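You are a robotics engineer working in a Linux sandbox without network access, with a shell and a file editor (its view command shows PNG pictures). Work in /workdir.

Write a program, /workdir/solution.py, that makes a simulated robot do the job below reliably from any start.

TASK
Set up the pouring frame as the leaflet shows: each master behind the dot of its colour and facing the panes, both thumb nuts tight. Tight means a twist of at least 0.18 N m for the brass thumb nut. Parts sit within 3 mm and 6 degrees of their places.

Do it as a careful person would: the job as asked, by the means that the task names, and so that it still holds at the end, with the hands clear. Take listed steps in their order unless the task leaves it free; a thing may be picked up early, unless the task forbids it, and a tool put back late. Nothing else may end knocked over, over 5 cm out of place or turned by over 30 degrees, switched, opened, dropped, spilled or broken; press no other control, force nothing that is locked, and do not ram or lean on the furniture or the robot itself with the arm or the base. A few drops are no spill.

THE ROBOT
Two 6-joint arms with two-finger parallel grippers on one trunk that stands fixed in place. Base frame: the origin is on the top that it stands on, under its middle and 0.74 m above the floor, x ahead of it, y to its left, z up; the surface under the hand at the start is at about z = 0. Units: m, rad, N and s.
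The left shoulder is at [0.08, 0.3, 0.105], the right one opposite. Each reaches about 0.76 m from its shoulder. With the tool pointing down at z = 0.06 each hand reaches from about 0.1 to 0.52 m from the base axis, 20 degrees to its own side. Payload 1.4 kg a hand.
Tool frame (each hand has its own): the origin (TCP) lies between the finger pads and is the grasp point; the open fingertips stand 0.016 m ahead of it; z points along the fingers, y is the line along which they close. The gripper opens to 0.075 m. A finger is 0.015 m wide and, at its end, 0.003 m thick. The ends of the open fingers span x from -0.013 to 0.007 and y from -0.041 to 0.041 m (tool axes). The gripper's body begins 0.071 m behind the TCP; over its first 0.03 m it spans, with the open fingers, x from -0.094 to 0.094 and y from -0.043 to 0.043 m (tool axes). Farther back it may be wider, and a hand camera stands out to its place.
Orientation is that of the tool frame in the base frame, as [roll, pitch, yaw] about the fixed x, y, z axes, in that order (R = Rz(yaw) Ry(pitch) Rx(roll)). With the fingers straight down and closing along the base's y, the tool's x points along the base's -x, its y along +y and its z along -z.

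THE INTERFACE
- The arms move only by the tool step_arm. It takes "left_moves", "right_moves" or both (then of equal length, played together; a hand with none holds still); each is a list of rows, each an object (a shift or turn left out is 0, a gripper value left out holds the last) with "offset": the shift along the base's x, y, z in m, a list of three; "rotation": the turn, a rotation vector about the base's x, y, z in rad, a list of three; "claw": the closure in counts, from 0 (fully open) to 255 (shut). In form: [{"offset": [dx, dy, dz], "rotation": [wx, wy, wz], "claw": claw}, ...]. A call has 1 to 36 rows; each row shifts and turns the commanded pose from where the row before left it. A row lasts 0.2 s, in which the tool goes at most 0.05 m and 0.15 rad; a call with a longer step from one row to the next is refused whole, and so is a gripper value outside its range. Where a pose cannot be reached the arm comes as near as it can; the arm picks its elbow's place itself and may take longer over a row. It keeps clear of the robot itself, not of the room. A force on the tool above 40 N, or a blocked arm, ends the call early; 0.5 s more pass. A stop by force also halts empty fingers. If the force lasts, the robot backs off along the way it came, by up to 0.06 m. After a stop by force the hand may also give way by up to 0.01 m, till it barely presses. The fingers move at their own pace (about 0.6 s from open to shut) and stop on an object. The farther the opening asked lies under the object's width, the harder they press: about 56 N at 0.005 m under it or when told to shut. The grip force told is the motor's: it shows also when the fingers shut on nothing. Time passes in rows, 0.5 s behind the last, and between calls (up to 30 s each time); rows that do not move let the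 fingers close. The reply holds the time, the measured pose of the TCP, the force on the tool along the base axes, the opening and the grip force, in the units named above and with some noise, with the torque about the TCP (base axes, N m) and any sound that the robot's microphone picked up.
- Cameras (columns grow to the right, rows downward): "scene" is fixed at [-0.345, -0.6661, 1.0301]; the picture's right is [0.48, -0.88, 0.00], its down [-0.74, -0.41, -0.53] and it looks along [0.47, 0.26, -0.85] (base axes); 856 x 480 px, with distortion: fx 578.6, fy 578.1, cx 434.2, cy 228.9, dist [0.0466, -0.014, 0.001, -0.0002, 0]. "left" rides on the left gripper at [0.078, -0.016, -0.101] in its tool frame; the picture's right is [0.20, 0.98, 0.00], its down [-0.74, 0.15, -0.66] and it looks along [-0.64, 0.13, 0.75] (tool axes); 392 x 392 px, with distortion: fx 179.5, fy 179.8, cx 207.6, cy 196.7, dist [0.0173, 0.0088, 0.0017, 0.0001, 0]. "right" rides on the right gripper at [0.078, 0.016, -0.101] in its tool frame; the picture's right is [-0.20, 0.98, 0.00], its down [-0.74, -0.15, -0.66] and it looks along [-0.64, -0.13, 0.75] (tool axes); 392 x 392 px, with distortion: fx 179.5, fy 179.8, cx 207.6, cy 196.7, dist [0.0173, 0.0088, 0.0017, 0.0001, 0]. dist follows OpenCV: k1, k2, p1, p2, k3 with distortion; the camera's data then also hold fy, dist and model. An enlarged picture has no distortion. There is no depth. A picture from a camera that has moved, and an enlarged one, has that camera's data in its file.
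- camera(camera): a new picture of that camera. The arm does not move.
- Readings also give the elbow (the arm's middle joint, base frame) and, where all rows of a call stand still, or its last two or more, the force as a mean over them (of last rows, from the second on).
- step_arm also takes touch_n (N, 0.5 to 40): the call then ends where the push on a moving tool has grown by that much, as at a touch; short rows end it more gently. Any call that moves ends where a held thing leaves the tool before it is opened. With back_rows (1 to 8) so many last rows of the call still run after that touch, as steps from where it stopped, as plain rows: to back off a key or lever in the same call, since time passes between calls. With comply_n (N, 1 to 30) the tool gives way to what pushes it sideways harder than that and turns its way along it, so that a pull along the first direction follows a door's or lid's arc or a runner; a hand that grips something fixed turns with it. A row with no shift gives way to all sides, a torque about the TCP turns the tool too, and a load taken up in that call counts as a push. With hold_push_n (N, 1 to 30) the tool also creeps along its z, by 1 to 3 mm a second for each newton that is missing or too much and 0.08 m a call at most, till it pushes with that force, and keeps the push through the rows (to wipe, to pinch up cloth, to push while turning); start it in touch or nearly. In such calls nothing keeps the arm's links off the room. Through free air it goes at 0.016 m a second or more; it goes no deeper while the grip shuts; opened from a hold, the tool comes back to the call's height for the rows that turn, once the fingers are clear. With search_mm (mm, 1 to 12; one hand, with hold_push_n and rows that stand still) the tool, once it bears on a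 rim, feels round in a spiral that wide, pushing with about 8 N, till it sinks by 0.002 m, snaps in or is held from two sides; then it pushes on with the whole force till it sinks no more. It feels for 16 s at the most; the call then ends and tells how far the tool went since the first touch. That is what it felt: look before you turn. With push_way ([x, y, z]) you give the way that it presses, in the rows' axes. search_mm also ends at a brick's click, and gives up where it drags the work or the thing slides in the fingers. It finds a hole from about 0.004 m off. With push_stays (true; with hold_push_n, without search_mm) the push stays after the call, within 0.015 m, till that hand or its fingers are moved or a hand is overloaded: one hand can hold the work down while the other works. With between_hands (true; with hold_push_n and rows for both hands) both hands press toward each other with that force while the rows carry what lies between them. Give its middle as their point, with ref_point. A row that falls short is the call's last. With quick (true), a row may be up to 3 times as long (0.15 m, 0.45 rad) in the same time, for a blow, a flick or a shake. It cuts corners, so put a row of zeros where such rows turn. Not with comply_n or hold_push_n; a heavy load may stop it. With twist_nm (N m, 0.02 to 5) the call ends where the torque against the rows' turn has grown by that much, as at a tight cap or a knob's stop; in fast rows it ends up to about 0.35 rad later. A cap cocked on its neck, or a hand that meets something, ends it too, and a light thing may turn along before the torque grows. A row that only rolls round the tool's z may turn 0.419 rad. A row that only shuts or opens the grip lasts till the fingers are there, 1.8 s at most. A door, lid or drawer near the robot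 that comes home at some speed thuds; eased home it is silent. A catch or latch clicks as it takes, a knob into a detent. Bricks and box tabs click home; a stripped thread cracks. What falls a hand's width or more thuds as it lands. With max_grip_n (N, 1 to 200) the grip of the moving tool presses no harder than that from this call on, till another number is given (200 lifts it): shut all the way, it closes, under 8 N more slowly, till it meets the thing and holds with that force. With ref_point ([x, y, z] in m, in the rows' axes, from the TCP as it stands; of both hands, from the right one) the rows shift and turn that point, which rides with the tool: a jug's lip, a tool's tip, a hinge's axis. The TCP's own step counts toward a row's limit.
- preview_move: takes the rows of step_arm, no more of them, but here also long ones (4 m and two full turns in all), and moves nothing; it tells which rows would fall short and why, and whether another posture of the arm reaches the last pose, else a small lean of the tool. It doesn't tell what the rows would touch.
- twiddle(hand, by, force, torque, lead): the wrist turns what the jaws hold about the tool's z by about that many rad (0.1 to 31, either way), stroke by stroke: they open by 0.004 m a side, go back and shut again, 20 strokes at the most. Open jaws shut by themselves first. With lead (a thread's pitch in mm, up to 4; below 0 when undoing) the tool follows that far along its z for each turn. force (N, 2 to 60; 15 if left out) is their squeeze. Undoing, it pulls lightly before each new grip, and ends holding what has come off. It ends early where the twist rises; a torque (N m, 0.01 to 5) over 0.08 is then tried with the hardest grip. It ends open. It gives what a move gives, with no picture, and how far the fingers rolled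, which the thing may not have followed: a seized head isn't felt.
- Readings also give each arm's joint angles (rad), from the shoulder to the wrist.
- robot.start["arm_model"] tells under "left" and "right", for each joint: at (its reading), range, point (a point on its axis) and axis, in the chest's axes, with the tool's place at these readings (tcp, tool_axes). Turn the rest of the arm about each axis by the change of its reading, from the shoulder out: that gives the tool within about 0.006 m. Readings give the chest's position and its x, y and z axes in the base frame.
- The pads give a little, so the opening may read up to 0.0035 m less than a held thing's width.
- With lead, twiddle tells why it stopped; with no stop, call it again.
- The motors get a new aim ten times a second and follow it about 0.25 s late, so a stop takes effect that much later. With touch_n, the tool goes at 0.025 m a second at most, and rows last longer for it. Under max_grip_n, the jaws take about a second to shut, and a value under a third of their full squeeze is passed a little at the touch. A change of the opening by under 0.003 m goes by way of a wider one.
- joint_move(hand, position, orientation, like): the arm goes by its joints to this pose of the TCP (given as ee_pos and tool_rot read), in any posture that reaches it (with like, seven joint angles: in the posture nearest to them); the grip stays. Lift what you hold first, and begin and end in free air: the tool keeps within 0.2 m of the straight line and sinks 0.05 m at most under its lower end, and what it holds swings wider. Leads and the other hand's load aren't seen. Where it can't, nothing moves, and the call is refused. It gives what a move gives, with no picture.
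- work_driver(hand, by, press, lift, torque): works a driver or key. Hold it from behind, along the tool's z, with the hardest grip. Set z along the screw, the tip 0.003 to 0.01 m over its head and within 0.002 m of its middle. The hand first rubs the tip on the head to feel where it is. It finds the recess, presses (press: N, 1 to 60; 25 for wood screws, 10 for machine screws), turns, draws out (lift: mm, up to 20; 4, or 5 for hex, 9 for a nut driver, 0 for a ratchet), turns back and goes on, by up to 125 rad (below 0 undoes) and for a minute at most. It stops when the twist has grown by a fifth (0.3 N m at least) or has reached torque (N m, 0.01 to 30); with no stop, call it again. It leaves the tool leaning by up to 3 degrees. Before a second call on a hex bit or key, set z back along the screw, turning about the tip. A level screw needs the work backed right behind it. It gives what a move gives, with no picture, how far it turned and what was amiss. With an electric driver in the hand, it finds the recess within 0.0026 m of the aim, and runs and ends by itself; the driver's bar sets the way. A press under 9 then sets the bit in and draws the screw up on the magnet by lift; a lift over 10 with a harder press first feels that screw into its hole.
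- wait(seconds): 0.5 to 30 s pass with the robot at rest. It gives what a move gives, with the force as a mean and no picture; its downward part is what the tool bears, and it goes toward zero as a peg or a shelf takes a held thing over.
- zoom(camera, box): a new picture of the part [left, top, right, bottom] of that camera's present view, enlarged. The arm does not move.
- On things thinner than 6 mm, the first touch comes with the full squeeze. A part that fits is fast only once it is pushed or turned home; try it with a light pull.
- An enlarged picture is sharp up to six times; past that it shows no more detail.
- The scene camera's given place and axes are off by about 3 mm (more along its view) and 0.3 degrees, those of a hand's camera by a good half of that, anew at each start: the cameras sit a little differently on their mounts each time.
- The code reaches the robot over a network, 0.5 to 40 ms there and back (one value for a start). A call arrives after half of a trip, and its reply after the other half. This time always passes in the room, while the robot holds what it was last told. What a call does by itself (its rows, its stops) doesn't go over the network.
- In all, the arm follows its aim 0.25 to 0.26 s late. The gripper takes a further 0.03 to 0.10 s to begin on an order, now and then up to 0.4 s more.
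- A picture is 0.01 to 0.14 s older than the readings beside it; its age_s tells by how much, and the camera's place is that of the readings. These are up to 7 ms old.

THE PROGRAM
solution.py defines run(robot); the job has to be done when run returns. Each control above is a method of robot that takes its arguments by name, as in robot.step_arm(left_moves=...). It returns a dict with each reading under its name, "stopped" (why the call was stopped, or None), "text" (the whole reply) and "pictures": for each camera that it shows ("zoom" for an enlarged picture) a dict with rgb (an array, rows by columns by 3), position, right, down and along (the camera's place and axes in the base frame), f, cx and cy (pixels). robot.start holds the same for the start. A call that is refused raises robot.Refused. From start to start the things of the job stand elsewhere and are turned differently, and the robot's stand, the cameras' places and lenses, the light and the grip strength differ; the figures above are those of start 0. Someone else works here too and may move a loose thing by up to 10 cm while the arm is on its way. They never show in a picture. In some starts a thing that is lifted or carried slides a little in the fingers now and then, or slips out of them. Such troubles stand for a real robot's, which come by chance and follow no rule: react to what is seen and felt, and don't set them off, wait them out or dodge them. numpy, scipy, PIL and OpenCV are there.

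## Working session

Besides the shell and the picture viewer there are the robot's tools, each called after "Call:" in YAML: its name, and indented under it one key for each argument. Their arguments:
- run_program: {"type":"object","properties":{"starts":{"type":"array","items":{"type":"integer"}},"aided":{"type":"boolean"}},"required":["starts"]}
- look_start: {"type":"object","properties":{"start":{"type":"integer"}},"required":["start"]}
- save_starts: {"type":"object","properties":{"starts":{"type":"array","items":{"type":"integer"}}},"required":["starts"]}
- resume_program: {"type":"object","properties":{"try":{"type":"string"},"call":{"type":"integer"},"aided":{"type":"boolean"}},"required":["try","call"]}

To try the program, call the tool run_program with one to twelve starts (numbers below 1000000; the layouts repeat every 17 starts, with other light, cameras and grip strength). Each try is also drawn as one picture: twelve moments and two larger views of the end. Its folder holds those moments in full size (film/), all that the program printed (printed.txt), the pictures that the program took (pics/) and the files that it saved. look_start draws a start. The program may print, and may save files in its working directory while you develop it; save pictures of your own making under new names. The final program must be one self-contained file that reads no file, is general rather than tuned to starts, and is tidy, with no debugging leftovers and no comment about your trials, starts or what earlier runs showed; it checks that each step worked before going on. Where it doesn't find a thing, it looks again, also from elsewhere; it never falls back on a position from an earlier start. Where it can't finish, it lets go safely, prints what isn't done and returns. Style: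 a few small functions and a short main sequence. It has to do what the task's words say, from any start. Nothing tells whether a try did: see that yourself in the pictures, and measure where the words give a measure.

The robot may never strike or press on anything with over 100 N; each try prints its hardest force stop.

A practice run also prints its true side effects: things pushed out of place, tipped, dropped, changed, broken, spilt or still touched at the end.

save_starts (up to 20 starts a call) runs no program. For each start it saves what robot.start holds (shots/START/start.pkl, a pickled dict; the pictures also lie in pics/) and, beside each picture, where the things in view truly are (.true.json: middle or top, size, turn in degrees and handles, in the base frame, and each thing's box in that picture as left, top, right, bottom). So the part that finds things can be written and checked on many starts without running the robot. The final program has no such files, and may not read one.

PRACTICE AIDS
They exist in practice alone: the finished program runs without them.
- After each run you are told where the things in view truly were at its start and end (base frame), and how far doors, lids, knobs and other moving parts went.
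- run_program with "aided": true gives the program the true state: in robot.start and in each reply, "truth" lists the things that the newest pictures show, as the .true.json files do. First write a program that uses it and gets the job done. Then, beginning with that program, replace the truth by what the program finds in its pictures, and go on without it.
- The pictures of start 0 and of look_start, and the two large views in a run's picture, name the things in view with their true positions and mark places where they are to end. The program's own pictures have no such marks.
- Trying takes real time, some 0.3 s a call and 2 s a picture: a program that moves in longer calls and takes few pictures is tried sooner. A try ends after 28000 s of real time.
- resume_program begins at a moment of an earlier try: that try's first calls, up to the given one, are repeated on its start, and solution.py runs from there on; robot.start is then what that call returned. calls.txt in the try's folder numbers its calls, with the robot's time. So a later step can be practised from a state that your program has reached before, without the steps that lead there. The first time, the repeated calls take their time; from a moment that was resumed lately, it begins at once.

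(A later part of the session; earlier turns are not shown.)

```bash
cd /workdir && cat dev/e_arm.py dev/f_sight.py dev/g_plan.py
```

```text
# ---------------------------------------------------------------- cameras and arms

MOUNTS = {"left": pose(turn([-0.59938, -0.48795, 1.30454]), (0.07772, -0.016, -0.10148)),
          "right": pose(turn([-0.51501, -0.63291, 1.69051]), (0.07733, 0.01608, -0.1011))}
FULLY_OPEN = 0.075


class Camera:
    """The fixed camera."""

    doubt = spread(0.3, 3)

    def __init__(self, robot, name):
        self.robot, self.name, self.wide = robot, name, View(robot.start["pictures"][name])

    @property
    def pose(self):
        return self.wide.T

    @property
    def eye(self):
        return self.pose

    def screens(self):
        return []

    def view(self, points=None, margin=0.0):
        """A new picture, enlarged round the points (base frame); None where they are out of sight."""
        size = np.array(self.wide.rgb.shape[1::-1])
        low, high = np.zeros(2), size
        if points is not None:
            points = act(inv(self.eye), points)
            uv, scale = self.wide.pixels(points), self.wide.f / np.median(norm(points, axis=1))
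            low, high = np.maximum(uv.min(0) - margin * scale, 0), np.minimum(uv.max(0) + margin * scale, size)
            if (high - low).min() < 4:
                return None
            half = np.minimum(np.maximum(high - low, size * max(1 / 6, scale * MM / 4)), size) / 2
            middle = np.clip((low + high) / 2, half, size - half)
            low, high = middle - half, middle + half
        reply = self.robot.zoom(camera=self.name, box=[int(round(v)) for v in (*low, *high)])
        return View(reply["pictures"]["zoom"])


class Arm(Camera):
    """One arm with its hand camera. Its pose is the tool's true pose, as far as that is known."""

    def __init__(self, robot, name):
        super().__init__(robot, name)
        self.truth, self.mount, self.load = Calibration(BASES[name]), MOUNTS[name], None
        self.note(robot.start)
        self.aim, self.fell_short = self.read, False

    @property
    def pose(self):
        return self.truth.tool(self.q)

    @property
    def eye(self):
        return self.pose @ self.mount

    @property
    def doubt(self):
        count = len(self.truth.sightings)
        return spread(4, 15) if count == 0 else spread(1.5, 8) if count < 4 else spread(0.4, 3)

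    def screens(self):
        return [(FINGER, self.pose @ np.diag([1, s, 1, 1]) @ shift(y=self.width / 2)) for s in (1, -1)]

    def note(self, reply):
        turned = Rotation.from_euler("xyz", reply[self.name + "_tool_rot"]).as_matrix()
        self.read = pose(turned, reply[self.name + "_ee_pos"] - BASES[self.name])
        self.q, self.width, self.reply = inverse(self.read), reply[self.name + "_gripper_width"], reply

    def send(self, rows, **options):
        """Plays the rows; False where a call ended early."""
        for k in range(0, len(rows), 36):
            try:
                self.note(self.robot.step_arm(**{self.name + "_moves": rows[k:k + 36]}, **options))
            except self.robot.Refused as refusal:
                self.aim = self.read
                raise Trouble("a move was refused (%s)" % refusal)
            self.fell_short = any("out of reach" in key for key in self.reply)
            if self.reply["stopped"] or self.fell_short:
                self.aim = self.read
                break
        if self.load and self.width < 1.5 * MM:
            raise Trouble("the %s slipped out of the fingers" % self.load.name)
        return not (self.reply["stopped"] or self.fell_short)

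    def follow(self, path, pace=0.04, trust=1.0, **options):
        """Goes through the joint angles, in straight lines; trust is the share of the last miss to make up for."""
        poses = [nudge(self.aim, trust * offset(self.aim, self.read)), *forward(np.atleast_2d(path))[0]]
        steps = offset(np.array(poses[:-1]), np.array(poses[1:]))
        lengths = np.maximum(norm(steps[:, :3], axis=1) / (2.6 * pace), norm(steps[:, 3:], axis=1) / pace) + 1e-6
        ends = np.r_[0, np.cumsum(lengths)]
        t = np.linspace(0, 1, int(ends[-1] * 1.25) + 2)
        marks = np.interp(t - 0.25 * np.sin(2 * np.pi * t) / (2 * np.pi), ends / ends[-1], np.arange(len(ends)))
        legs = np.minimum(marks.astype(int), len(steps) - 1)
        stops = [nudge(poses[k], (m - k) * steps[k]) for m, k in zip(marks, legs)]
        self.aim = stops[-1]
        return self.send([{"offset": (B - A)[:3, 3].tolist(), "rotation": turn_vector(B[:3, :3] @ A[:3, :3].T).tolist()}
                          for A, B in zip(stops, stops[1:])], **options)

    def glide(self, T, pace=0.02, trust=0.6, **options):
        return self.follow(self.truth.joints(T), pace, trust, **options)

    def settle(self, T, tolerance=1 * MM):
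        """Goes straight to T and corrects until the tool is there."""
        for _ in range(6):
            self.glide(T, trust=0.6 if norm(offset(self.aim, self.read)[3:]) < 3 * MM else 1.0)
            miss = offset(T, self.pose)
            if norm(miss[3:]) < tolerance and norm(miss[:3]) < tolerance * 8:
                break
        return norm(miss[3:]) < tolerance + 2 * MM

    def set_jaws(self, width):
        self.send([{"claw": int(round(255 * np.clip(1 - width / FULLY_OPEN, 0, 1)))}])

    def shut_on(self, width):
        """Shuts the fingers; tells whether they hold something of that width."""
        self.set_jaws(0)
        return max(width - 5 * MM, 1.5 * MM) < self.width < width + 3 * MM


# ---------------------------------------------------------------- looking

class Thing:
    """Its seat is its last measured pose on its holder (a thing, an arm, or None for the table), its anchor the
    seat that it should have, and met how well it matched when it was found."""

    def __init__(self, name, shape):
        self.name, self.shape, self.met = name, shape, 0.0
        self.holder = self.seat = self.anchor = None

    @property
    def ground(self):
        return np.eye(4) if self.holder is None else self.holder.pose

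    @property
    def pose(self):
        return self.ground @ self.seat

    def put(self, seat, holder=None):
        self.holder, self.seat, self.anchor = holder, seat, seat

    def forget(self):
        self.holder, self.seat, self.met = None, None, 0.0

    def seen_at(self, T):
        self.seat = inv(self.ground) @ T


class Part(Thing):
    def __init__(self, name):
        super().__init__(name, KINDS[name].shape)
        self.kind, self.origin, self.tight = KINDS[name], None, False


class Place(Thing):
    """A seat for a part; sink is how far the part goes in there."""

    def __init__(self, holder, seat, sink):
        super().__init__("place", None)
        self.put(seat, holder)
        self.sink = sink


def seen_from(A, B, doubt):
    """A covariance of the pose A as one of the pose B, where both are one body."""
    J = adjoint(inv(B) @ A)
    return J @ doubt @ J.T


def match(camera, shape, guess, doubt, reach=0.0, screens=(), turns=(np.zeros(3),), views=None):
    """Fits a shape near a guessed pose in a new picture: (pose, information, share of its edges met)."""
    eye = camera.eye
    views = [v for v in views or [camera.view(act(guess, shape.points), reach + 4 * MM)] if v]
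    if not views:
        return guess, np.zeros((6, 6)), 0.0
    for view in views:
        view.screens = [(s, inv(eye) @ T, 1 * MM) for s, T in camera.screens() + list(screens)]
    C = expected = inv(eye) @ guess
    if reach:
        middle = shift(*shape.middle)
        C = slide_into_place(views[0], shape, [C @ middle @ pose(turn(t)) @ inv(middle) for t in turns], reach, doubt)
    C, info, met = fit_edges(views, shape, C, expected, doubt)
    return eye @ C, info, met


def find_mount(arm, views):
    """Finds how the camera sits on the hand from the outline of the open fingers."""
    C, doubt = inv(MOUNTS[arm.name]), seen_from(MOUNTS[arm.name], np.eye(4), spread(0.15, 1.7))
    C, _, met = fit_edges(views, OPEN_FINGERS, slide_into_place(views[0], OPEN_FINGERS, [C], 5 * MM, doubt), C, doubt)
    if met > 0.5:
        arm.mount = inv(C)
    return met


def is_sighted(room, arm, thing):
    """Measures the frame or a board from this hand. As they lie flat and stay put, that also teaches the arm its errors."""
    astray = spread((0, 0, 0.15), (1, 1, 0)) if thing is room.frame else spread((0, 0, 1.5), (6, 6, 0))
    doubt = seen_from(arm.pose, thing.anchor, arm.doubt) + astray
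    sizes = np.sqrt(np.diag(doubt))
    turns = [UP * a * sizes[2] for a in ((0,) if sizes[2] < DEG else (-1.5, -0.75, 0, 0.75, 1.5))]
    T, info, met = match(arm, thing.shape, thing.anchor, doubt, 2.5 * sizes[3:].max(), room.screens(thing), turns)
    if met > 0.55:
        C = inv(arm.eye) @ T
        tool = thing.anchor @ inv(C) @ inv(arm.mount)
        arm.truth.learn(arm.q, tool, seen_from(thing.anchor, tool, inv(info + inv(spread(20, 100))) + astray))
        thing.seen_at(arm.eye @ C)
    return met > 0.55


def sight(room, arm, thing):
    if not is_sighted(room, arm, thing):
        thing.met = 0.0
        raise Trouble("the %s is not where it was seen" % thing.name)


def is_seen(room, arm, part, reach):
    """Measures a part where it should stand; False where it is not seen there."""
    if part.holder and not is_sighted(room, arm, part.holder):
        return False
    guess = part.ground @ part.anchor
    loose = seen_from(shift(*guess[:3, 3]), guess, spread((0.7, 0.7, 3), (reach / MM, reach / MM, 1.5)))
    T, _, met = match(arm, part.shape, guess, *((part.kind.play, 0) if part.holder else (loose, reach)), room.screens(part))
    if met > 0.5:
        part.seen_at(T)
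        part.anchor = part.anchor if part.holder else level(T)
    return met > 0.5


def locate(room, arm, part, reach):
    """Measures a part that is to be picked. On a board, the board tells its place and the grip tells if it is there."""
    if part.holder:
        sight(room, arm, part.holder)
        part.seat = part.anchor
    elif not is_seen(room, arm, part, reach):
        part.met = 0.0
        raise Trouble("the %s is not where it was seen" % part.name)


def locate_load(room, arm):
    """Measures how the part sits between the fingers; where it fits poorly, searches for how it has slid."""
    part = arm.load
    guess, pinch = arm.pose @ part.anchor, arm.pose @ PINCH
    views = [arm.view(act(guess, part.shape.points), 8 * MM)]
    T, _, met = match(arm, part.shape, guess, seen_from(pinch, guess, part.kind.slack), 0, room.screens(part), views=views)
    if met < 0.7:
        doubt = seen_from(pinch, guess, spread((0.7, 6, 0.5), (5, 0.4, 5)))
        swings = [inv(guess)[:3, :3] @ pinch[:3, 1] * a * DEG for a in (0, -4, 4, -8, 8, -13, 13)]
        slid, _, better = match(arm, part.shape, guess, doubt, 10 * MM, room.screens(part), swings, views)
        if better > max(met + 0.12, 0.6):
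            T, met, part.anchor = slid, better, inv(arm.pose) @ slid
    if met > 0.45:
        part.seen_at(T)


def height_error(room, arm, part):
    """How far a part on the frame is seen above where it should be."""
    guess = part.ground @ part.anchor
    T, _, met = match(arm, part.shape, guess, spread(1, (0.5, 0.5, 3)), 6 * MM, room.screens(part))
    return (T - guess)[2, 3] if met > 0.5 else np.inf


# ---------------------------------------------------------------- keeping clear, choosing grips and routes

def padded(points, pad):
    return np.c_[points, np.broadcast_to(pad, len(points))]


def hand_points():
    """Points on one finger and on the rest of the hand, each with the room it needs."""
    finger = np.vstack([FINGER.blocks[0].skin(4 * MM), FINGER.blocks[1].skin(11 * MM)])
    body = [box((-94, 6), (-43, 43), (-62, -90)), np.r_[box([6], (-25, 25), (-78, -90)), box([94], (-28, 28), (-94, -120))]]
    return (padded(finger, np.clip(-0.06 * finger[:, 2], 0, None)),
            np.vstack([padded(Block(b).skin(16 * MM), 7 * MM) for b in body]
                      + [padded(box([-44], [0], (-110, -140)), 42 * MM)]))


FINGER_POINTS, BODY_POINTS = hand_points()
TABLE = box((-900, 900), (-1500, 1500), (-900, 0))
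POLE = [box((-200, 65), (-75, 75), (0, 80)), box((-200, 30), (-110, 110), (80, 200)),
        box((-300, -20), (-200, 200), (200, 600))]
OWN_BASE, OTHER_ARM = box((-55, 55), (-55, 55), (0, 140)), box((-160, 100), (-130, 130), (0, 480))
CARRYING = np.array([(-0.1, 1.45, 1.2), (-0.4, 1.6, 1.3), (0.0, 1.2, 1.2), (-0.6, 1.6, 1.35)])


def box_gaps(points, pads, boxes):
    """For sets of points (N, P, 3): the least distance from each set to each box (pose, corners), up to 4 cm."""
    gaps = np.full((len(points), len(boxes)), 0.04)
    low, high = (points - pads[:, None]).min(1), (points + pads[:, None]).max(1)
    points = np.moveaxis(points, 2, 0).astype(np.float32)
    for k, (T, corners) in enumerate(boxes):
        extent = act(T, corners)
        near = ((low < extent.max(0) + 0.04) & (high > extent.min(0) - 0.04)).all(1)
        if near.any():
            B = inv(T @ shift(*(corners.min(0) + corners.max(0)) / 2)).astype(np.float32)
            out = np.abs(np.tensordot(B[:3, :3], points[:, near], 1) + B[:3, 3, None, None])
            out -= np.ptp(corners, axis=0)[:, None, None] / 2
            gaps[near, k] = np.minimum((out.max(0) - pads).min(1), 0.04)
    return gaps


class Room:
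    """The things found so far, and what else the arms must keep clear of."""

    def __init__(self, robot):
        self.scene, self.arms = Camera(robot, "scene"), [Arm(robot, name) for name in BASES]
        self.frame = Thing("frame", FRAME)
        self.things = [self.frame] + [Thing(name, shape) for name, shape in BOARDS.items()]
        self.things += [Part(name) for name in KINDS for _ in range(COUNTS.get(name, 1))]
        self.back, self.dots = 0.44, []

    def named(self, name):
        return [t for t in self.things if t.name == name]

    def covered(self, T, sure):
        """Whether that place belongs to a thing that is known for sure."""
        return any((np.abs(act(inv(t.pose), T[:3, 3]))[:2] < t.shape.points.max(0)[:2] + 5 * MM).all()
                   for t in self.others() if t.met >= sure and t.name != "plate")

    def others(self, *left_out):
        return [t for t in self.things if t.seat is not None and t not in left_out]

    def screens(self, thing, T=None):
        """The shapes and poses of the known things that may hide this one, were it at T."""
        return [(t.shape, T @ t.seat if t.holder is thing and T is not None else t.pose)
                for t in self.others(thing) if t.holder or t.met >= SURE]

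    def nearest_arm(self, point):
        return min(self.arms, key=lambda arm: norm(point - BASES[arm.name]))

    def gaps(self, arm, q, width, load=None, left_out=None):
        """For joint angles (N, 6): the arm's distances to all things, and how far it reaches behind the work."""
        jaws = [(FINGER_POINTS + (0, width / 2, 0, 0)) * (1, s, 1, 1) for s in (1, -1)]
        cloud = np.vstack(jaws + [BODY_POINTS] + ([] if load is None else [padded(act(load.seat, load.shape.skin), 0)]))
        joints = act(arm.truth.stand, forward(q)[1])
        points = np.concatenate([act(arm.truth.tool(q), cloud[:, :3]), np.swapaxes(joints[1:], 0, 1)], 1)
        pads = np.r_[cloud[:, 3], 0.055, 0.05, 0.045]
        boxes = [(np.eye(4), corners) for corners in [TABLE] + POLE]
        boxes += [(a.truth.stand, OWN_BASE if a is arm else OTHER_ARM) for a in self.arms]
        boxes += [(t.pose, corners) for t in self.others(arm.load, left_out) for corners in t.shape.boxes]
        upper, hand = (joints[1] - joints[0])[:, None], points[:, :-3:7] - joints[0][:, None]
        along = np.clip((hand * upper).sum(2, keepdims=True) / UPPER_ARM ** 2, 0, 1)
        own = (norm(hand - along * upper, axis=2) - pads[:-3:7]).min(1) - 0.045
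        behind = (points[..., 0] + pads - 0.25 * points[..., 2]).max(1) - self.back
        return np.c_[box_gaps(points, pads, boxes), own], behind

    def costs(self, arm, poses, rise, width, part):
        """How awkward it is to stand at each tool pose and to rise from there; infinite where it can't be done."""
        q = arm.truth.joints(poses.reshape(-1, 4, 4))
        spare = np.minimum(leeway(q), leeway(arm.truth.joints(shift(z=rise) @ poses.reshape(-1, 4, 4)))) - 0.05
        cost, ok = np.full(len(q), np.inf), spare > 0
        if ok.any():
            gaps, behind = self.gaps(arm, q[ok], width, left_out=part)
            low = act(arm.truth.tool(q[ok]), BODY_POINTS[:, :3])[..., 2].min(1)
            cost[ok] = (np.where(gaps > 0.3 * MM, 8 * np.exp(-gaps / (2.5 * MM)), np.inf).sum(1)
                        + 3 * np.exp(-spare[ok] / 0.07) + np.logaddexp(0, behind / (8 * MM))
                        + np.logaddexp(0, (0.05 - low) / (10 * MM)))
        return cost.reshape(poses.shape[:-2])

    def clear_above(self, arm, T, least, width):
        """Joint angles straight above T, at least that high, where the hand and its load are well clear."""
        heights = least + np.arange(12) * 0.01
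        q = arm.truth.joints(shift(z=heights) @ T)
        gaps = self.gaps(arm, q, width, arm.load)[0].min(1)
        merit = np.minimum(gaps, 0.025) - 0.05 * heights
        return q[np.where(np.minimum.accumulate(leeway(q)) > 0.05, merit, -1 - heights).argmax()]

    def way(self, arm, corners):
        """A way through these joint angles: (its cost, its corners, its points, their distances to all things)."""
        path = np.vstack([np.linspace(a, b, int(norm((b - a) * (2, 2, 2, 1, 1, 1)) / 0.07) + 2)[1:]
                          for a, b in zip(corners, corners[1:])])
        gaps, behind = self.gaps(arm, path, arm.width, arm.load)
        risk = 10 * np.exp(-gaps.min(1) / (5 * MM)) + 0.3 * np.logaddexp(0, behind / (8 * MM))
        return risk.sum() + 0.02 * len(path), corners, path, gaps.min(1)

    def route(self, arm, goal):
        """A clear way to the goal, lifted towards a carrying posture as needed, and the pace for each of its points."""
        ends, rng = np.array([arm.q, goal]), np.random.default_rng(0)
        best = self.way(arm, ends[[0, 0, 1, 1]])
        for share, posture in itertools.product((0.3, 0.6, 1), CARRYING) if best[3].min() < 0.03 else ():
            lifted = ends + share * (np.c_[ends[:, 0], [posture] * 2, (0, 0), ends[:, 5]] - ends)
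            best = min(best, self.way(arm, [arm.q, *lifted, goal]), key=lambda way: way[0])
        for _ in range(60):
            if best[3].min() > min(0.02, best[3][0] - 2 * MM, best[3][-1] - 2 * MM):
                break
            varied = np.clip(best[1][1:3] + rng.normal(0, 0.2, (2, 6)) * (rng.random((2, 6)) < 0.4), LOWEST + 0.1, HIGHEST - 0.1)
            best = min(best, self.way(arm, [arm.q, *varied, goal]), key=lambda way: way[0])
        if best[3].min() < min(0, best[3][0] - 1 * MM):
            raise Trouble("no clear way for the %s arm" % arm.name)
        return best[2], np.clip(best[3], 0.008, 0.04)
```

```bash
cd /workdir && cat dev/h_hands.py dev/k_main.py
```

```text
# ---------------------------------------------------------------- picking and placing

RAISED = np.array([0, -0.1, 1.45, 1.2, 0, 0])
PARKED = {"left": np.array([1.9, -0.3, 1.8, 1.2, 0, 0]), "right": np.array([-1.9, -0.3, 1.8, 1.2, 0, 0])}
JAW_ROOM, LET_GO = 14 * MM, 8 * MM
HOPS = [(0, 0), (0, 0), (0, 2), (0, -2), (1.3, 0), (-1.3, 0), (0, 4), (0, -4)]


def wake(arm):
    """Lifts the hand away from the table and parks it; on the way, measures how its camera sits."""
    arm.glide(shift(z=0.05) @ arm.pose)
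    views = []
    for goal in (RAISED, PARKED[arm.name]):
        arm.follow(np.linspace(arm.q, goal, 30)[1:])
        views.append(arm.view(act(arm.pose, OPEN_FINGERS.points), 8 * MM))
    find_mount(arm, views)


def move(room, arm, goal):
    """Goes through free air to the joint angles."""
    for _ in range(3):
        if arm.follow(*room.route(arm, goal)):
            return
        if arm.reply["stopped"] and not arm.fell_short:
            break
        if norm(offset(arm.read, forward(goal)[0])[3:]) < 0.02:
            return
    raise Trouble("the %s arm was stopped on its way" % arm.name)


def park(room, arms):
    for arm in arms:
        if np.abs(arm.q - PARKED[arm.name]).max() > 0.15:
            move(room, arm, PARKED[arm.name])


def travel(room, arm, goal):
    park(room, [other for other in room.arms if other is not arm])
    move(room, arm, goal)


def grip_costs(room, part, T, rise, spare):
    """For each arm and each grip of a part at T, what its best turn costs."""
    tools, widths, _ = (np.array(column) for column in zip(*part.kind.grips))
    costs = np.zeros((len(room.arms), len(tools)))
    for (k, arm), width in itertools.product(enumerate(room.arms), set(widths)):
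        poses = T @ part.kind.turns[:, None] @ tools[widths == width]
        costs[k, widths == width] = room.costs(arm, poses, rise, width + spare, part).min(0)
    return costs + [grip[2] / 2 for grip in part.kind.grips]


def take_costs(room, part, T):
    return grip_costs(room, part, T, 0.025, JAW_ROOM)


def give_costs(room, part, place):
    return grip_costs(room, part, place.pose, place.sink + 0.008, LET_GO)


def best_turn(room, arm, part, T, tool, rise, width):
    costs = room.costs(arm, T @ part.kind.turns @ tool, rise, width, part)
    if not np.isfinite(costs.min()):
        raise Trouble("there is no room for the hand at the %s" % part.name)
    return part.kind.turns[costs.argmin()]


def pick(room, arm, part, grip):
    tool, width, _ = grip
    opening = width + JAW_ROOM
    tool = best_turn(room, arm, part, part.pose, tool, 0.025, opening) @ tool
    over = act(part.pose, part.shape.points)[:, 2].max() - act(part.pose @ tool, (0, 0, 16 * MM))[2] + 8 * MM
    arm.set_jaws(opening)
    travel(room, arm, room.clear_above(arm, part.pose @ tool, over + 0.025, opening))
    for reach in (20 * MM, 5 * MM):
        locate(room, arm, part, reach)
        arm.settle(shift(z=over) @ part.pose @ tool)
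    arrived = arm.settle(part.pose @ tool)
    slide = offset(arm.pose @ PINCH, part.pose @ tool @ PINCH) * (0, 1, 0, 1, 0, 1)
    if not (arrived and arm.shut_on(width)):
        part.met = 0.0
        let_go(arm, opening)
        raise Trouble("the fingers missed the %s" % part.name)
    arm.load, part.origin = part, Place(part.holder, part.anchor, 11 * MM if part.holder else 0.0)
    part.put(nudge(PINCH, slide) @ inv(tool @ PINCH), arm)
    arm.glide(shift(z=16 * MM) @ arm.pose, pace=0.006)
    arm.follow(room.clear_above(arm, arm.pose, 0.01, arm.width), pace=0.02)
    locate_load(room, arm)


def lower(arm, goal, enough):
    """Pushes the load gently down to its goal, wriggling and rocking where it catches; False if it stays too high."""
    held = inv(arm.load.seat)
    wriggle, left = 0, (arm.pose - goal @ held)[2, 3]
    while wriggle < 4:
        before, lead = left, shift(z=max(left - (9 + wriggle) * MM, -4 * MM)) @ goal
        circle = [nudge(lead, wriggle * np.array([np.cos(a) * DEG * 0.8, 0, 0, np.cos(a) * 1.5 * MM, np.sin(a) * 1.5 * MM, 0]))
                  for a in np.arange(9 if wriggle else 0) * np.pi / 4]
        arm.follow(arm.truth.joints(np.array(circle + [lead]) @ held), pace=0.003, trust=0.0)
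        left = (arm.pose - goal @ held)[2, 3]
        wriggle = 0 if before - left > 2 * MM else wriggle + 1
        if wriggle and left < enough:
            return True
    return False


def put_in(room, arm, place):
    """Takes the load to the place and seats it; where it catches on the rim, tries a little to the side."""
    part = arm.load
    turned = best_turn(room, arm, part, place.pose, inv(part.seat), place.sink + 0.008, arm.width + LET_GO)
    travel(room, arm, room.clear_above(arm, place.pose @ turned @ inv(part.seat), place.sink + 0.02, arm.width))
    for x, y in HOPS:
        aim = turned @ shift(x * MM, y * MM)
        for height in (9 * MM, 3 * MM + 0.03 * place.sink):
            if place.holder:
                sight(room, arm, place.holder)
            locate_load(room, arm)
            arm.settle(shift(z=place.sink + height) @ place.pose @ aim @ inv(part.seat), 0.7 * MM)
        if lower(arm, place.pose @ aim, np.clip(0.3 * place.sink, 2.5 * MM, 6 * MM) if place.holder else 5 * MM):
            part.put(place.seat @ turned, place.holder)
            return let_go(arm, arm.width + 2 * MM + LET_GO)
        arm.glide(shift(z=place.sink + 10 * MM) @ place.pose @ aim @ inv(part.seat), pace=0.006, trust=0.0)
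    raise Trouble("the %s does not go in" % part.name)


def let_go(arm, opening):
    arm.load = None
    arm.set_jaws(opening)
    arm.glide(shift(z=30 * MM) @ arm.pose, pace=0.008, trust=0.0)


# ---------------------------------------------------------------- turning the nuts

TWIST, PROOF_TWIST = 0.22, 0.28


def widest_stroke(room, nut):
    """The arm and the tool poses on the nut that make the best clockwise stroke."""
    strokes, turns = [], nut.kind.turns[::-1]
    for arm, (tool, width, cost) in itertools.product(room.arms, nut.kind.grips):
        costs = room.costs(arm, nut.pose @ turns @ tool, 0.02, width + JAW_ROOM, nut)
        for first, count in itertools.product(range(len(turns)), range(4, 14)):
            steps = np.arange(first, first + count) % len(turns)
            strokes.append((count / (1 + 0.3 * costs[steps].max() + 3 * cost), arm, turns[steps] @ tool))
    merit, arm, tools = max(strokes, key=lambda stroke: stroke[0])
    if merit == 0:
        raise Trouble("there is no room to turn the nut")
    return arm, tools


def stroke(arm, nut, tools, pace, twist):
    """Grips, turns under a light push, opens and swings back; gives how far it turned if the twist ended it, else None."""
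    arm.settle(nut.pose @ tools[0], 1.5 * MM)
    if not arm.shut_on(nut.kind.grips[0][1]):
        let_go(arm, nut.kind.grips[0][1] + JAW_ROOM)
        raise Trouble("the fingers missed the nut")
    arm.follow(arm.truth.joints(shift(z=-4 * MM) @ nut.pose @ tools[1:]), pace, trust=0.0, twist_nm=twist)
    resisted = "torque" in (arm.reply["stopped"] or "")
    angles = norm(offset(nut.pose @ tools, arm.pose)[:, :3], axis=1)
    arm.set_jaws(nut.kind.grips[0][1] + JAW_ROOM)
    arm.follow(arm.truth.joints(nut.pose @ tools[angles.argmin()::-1]), trust=0.0)
    return angles[0] if resisted else None


def tighten(room, nut):
    """Turns the nut down till a slow stroke meets the proof twist almost at once, and the nut is seen on the plate."""
    nut.put(shift(0, nut.anchor[1, 3], (PLATE_TOP + 1.5) * MM), room.frame)
    arm, tools = widest_stroke(room, nut)
    arm.set_jaws(nut.kind.grips[0][1] + JAW_ROOM)
    travel(room, arm, room.clear_above(arm, nut.pose @ tools[0], 0.035, arm.width))
    sight(room, arm, room.frame)
    arm.settle(shift(z=20 * MM) @ nut.pose @ tools[0])
    ended = None
    for _ in range(400 // len(tools)):
        proving = ended is not None
        sight(room, arm, room.frame)
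        ended = stroke(arm, nut, tools, *((0.012, PROOF_TWIST) if proving else (0.04, TWIST)))
        if proving and ended is not None and ended < 30 * DEG:
            nut.tight = height_error(room, arm, nut) < 1 * MM
            break
    let_go(arm, arm.width)
    if not nut.tight:
        raise Trouble("the nut does not come tight on the plate")


# ---------------------------------------------------------------- the job

def stop_overs(room, part):
    """Places to set a part down between two grips: empty places on its board, or else bare spots of the table."""
    if part.holder:
        return [p.origin for p in room.things if p.holder is room.frame and p.origin.holder is part.holder]
    arm = room.nearest_arm(part.pose[:3, 3])
    travel(room, arm, lookouts(room, arm, MIDDLE)[0])
    view, reach = arm.view(), int((part.shape.points.max() + 0.02) / CELL)
    table = from_above(view, arm.eye, table_tints(view, arm.eye), [TABLE_TINT], 0)
    bare = cv2.erode(cv2.medianBlur(table.astype(np.float32), 3), np.ones((2 * reach + 1,) * 2)) > 0.4
    spots = sorted(GROUND[::8, ::8][bare[::8, ::8]], key=lambda spot: norm(spot - MIDDLE))
    return [Place(None, flat(*spot[:2], 0 if part.kind.round else yaw_of(room.frame.pose)), 0.0) for spot in spots[:40]]


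def next_move(room, parts, places):
    """Matches parts to places and gives the best move, by way of a stop-over if need be: (part, place, arm, grip)."""
    takes = np.array([take_costs(room, part, part.pose) for part in parts])
    gives = np.array([give_costs(room, parts[0], place) for place in places])
    least = np.minimum((takes[:, None] + gives[None]).min((2, 3)), 99)
    i, j = min(zip(*linear_sum_assignment(least)), key=lambda pair: least[pair])
    if least[i, j] < 99:
        options = [(takes[i] + gives[j], places[j])]
    else:
        i = takes.min((1, 2)).argmin()
        there = [(take_costs(room, parts[i], place.pose), place) for place in stop_overs(room, parts[i])]
        options = [(takes[i] + costs + (costs + gives).min(), place) for costs, place in there]
    costs, place = min(options, key=lambda option: option[0].min(), default=(np.full(1, np.inf), None))
    if np.isinf(costs.min()):
        raise Trouble("no hand can bring the %s to its place" % parts[i].name)
    a, g = np.unravel_index(costs.argmin(), costs.shape)
    return parts[i], place, room.arms[a], parts[i].kind.grips[g]


def confirm(room, arm, part):
    """Checks that a part stands where it was put, if need be from other sides."""
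    for q in [None, *lookouts(room, arm, part.pose[:3, 3])[:60:20]]:
        if q is not None:
            travel(room, arm, q)
        if is_seen(room, arm, part, 5 * MM):
            return
    part.forget()
    raise Trouble("the %s is not where it was put" % part.name)


def fit_one(room, name, places):
    parts = [part for part in room.named(name) if part.holder is not room.frame and part.seat is not None]
    if not parts:
        raise Trouble("a %s is not found" % name)
    part, place, arm, grip = next_move(room, parts, places)
    pick(room, arm, part, grip)
    put_in(room, arm, place)
    confirm(room, arm, part)
    if place in places:
        places.remove(place)
        return part


def empty_hands(room):
    """Notes what has slipped out of a hand, and takes what is still held back to where it came from."""
    for arm in room.arms:
        arm.follow(room.clear_above(arm, arm.pose, 0.0, arm.width), pace=0.008, trust=0.0)
        if arm.load and arm.width < 1.5 * MM:
            arm.load.put(flat(*arm.pose[:2, 3]))
            arm.load.met, arm.load = 0.0, None
        if arm.load:
            put_in(room, arm, arm.load.origin)


def persist(room, step, *args):
    """Does a step; after a trouble, empties the hands, looks again for what is in doubt, and tries anew."""
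    for spare in range(5, -1, -1):
        try:
            return step(room, *args)
        except Trouble as trouble:
            if not spare:
                raise
            print("Trying again, as %s." % trouble)
        empty_hands(room)
        look_again(room)


def fit(room, name, seats):
    places = [Place(room.frame, seat, KINDS[name].sink) for seat in seats]
    for _ in range(3 * len(places)):
        persist(room, fit_one, name, places)
        if not places:
            return
    raise Trouble("a %s is not in its place" % name)


def leaflet(room):
    """The steps of the job, in their order."""
    yield "the four formers", fit, "former", [shift(0, y * MM, 9 * MM) for y in CELLS]
    for colour, y in zip(room.dots, CELLS):
        yield "the %s master" % colour, fit, colour, [shift(0, y * MM, 22 * MM)]
    yield "the three dividers", fit, "divider", [flat(0, y * MM, np.pi / 2, 6 * MM) for y in WALLS]
    yield "the two panes", fit, "pane", [shift(x * MM, 0, DECK * MM) for x in GROOVES]
    yield "the top plate", fit, "plate", [shift(z=PILLAR_TOP * MM)]
    yield "the two nuts", fit, "nut", [shift(0, y * MM, THREAD_TOP * MM) for y in STUDS]
    for nut in room.named("nut"):
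        yield "tightening a nut", persist, tighten, nut


def stand_clear(room):
    try:
        empty_hands(room)
        park(room, room.arms)
    except Trouble as trouble:
        print("The hands are not clear, as %s." % trouble)


def run(robot):
    room, task = Room(robot), "finding the parts"
    try:
        for arm in room.arms:
            wake(arm)
        survey(room)
        for task, step, *args in leaflet(room):
            step(room, *args)
        print("The pouring frame is set up.")
    except Trouble as trouble:
        print("Not done: %s and the steps after it, as %s." % (task, trouble))
    stand_clear(room)
```

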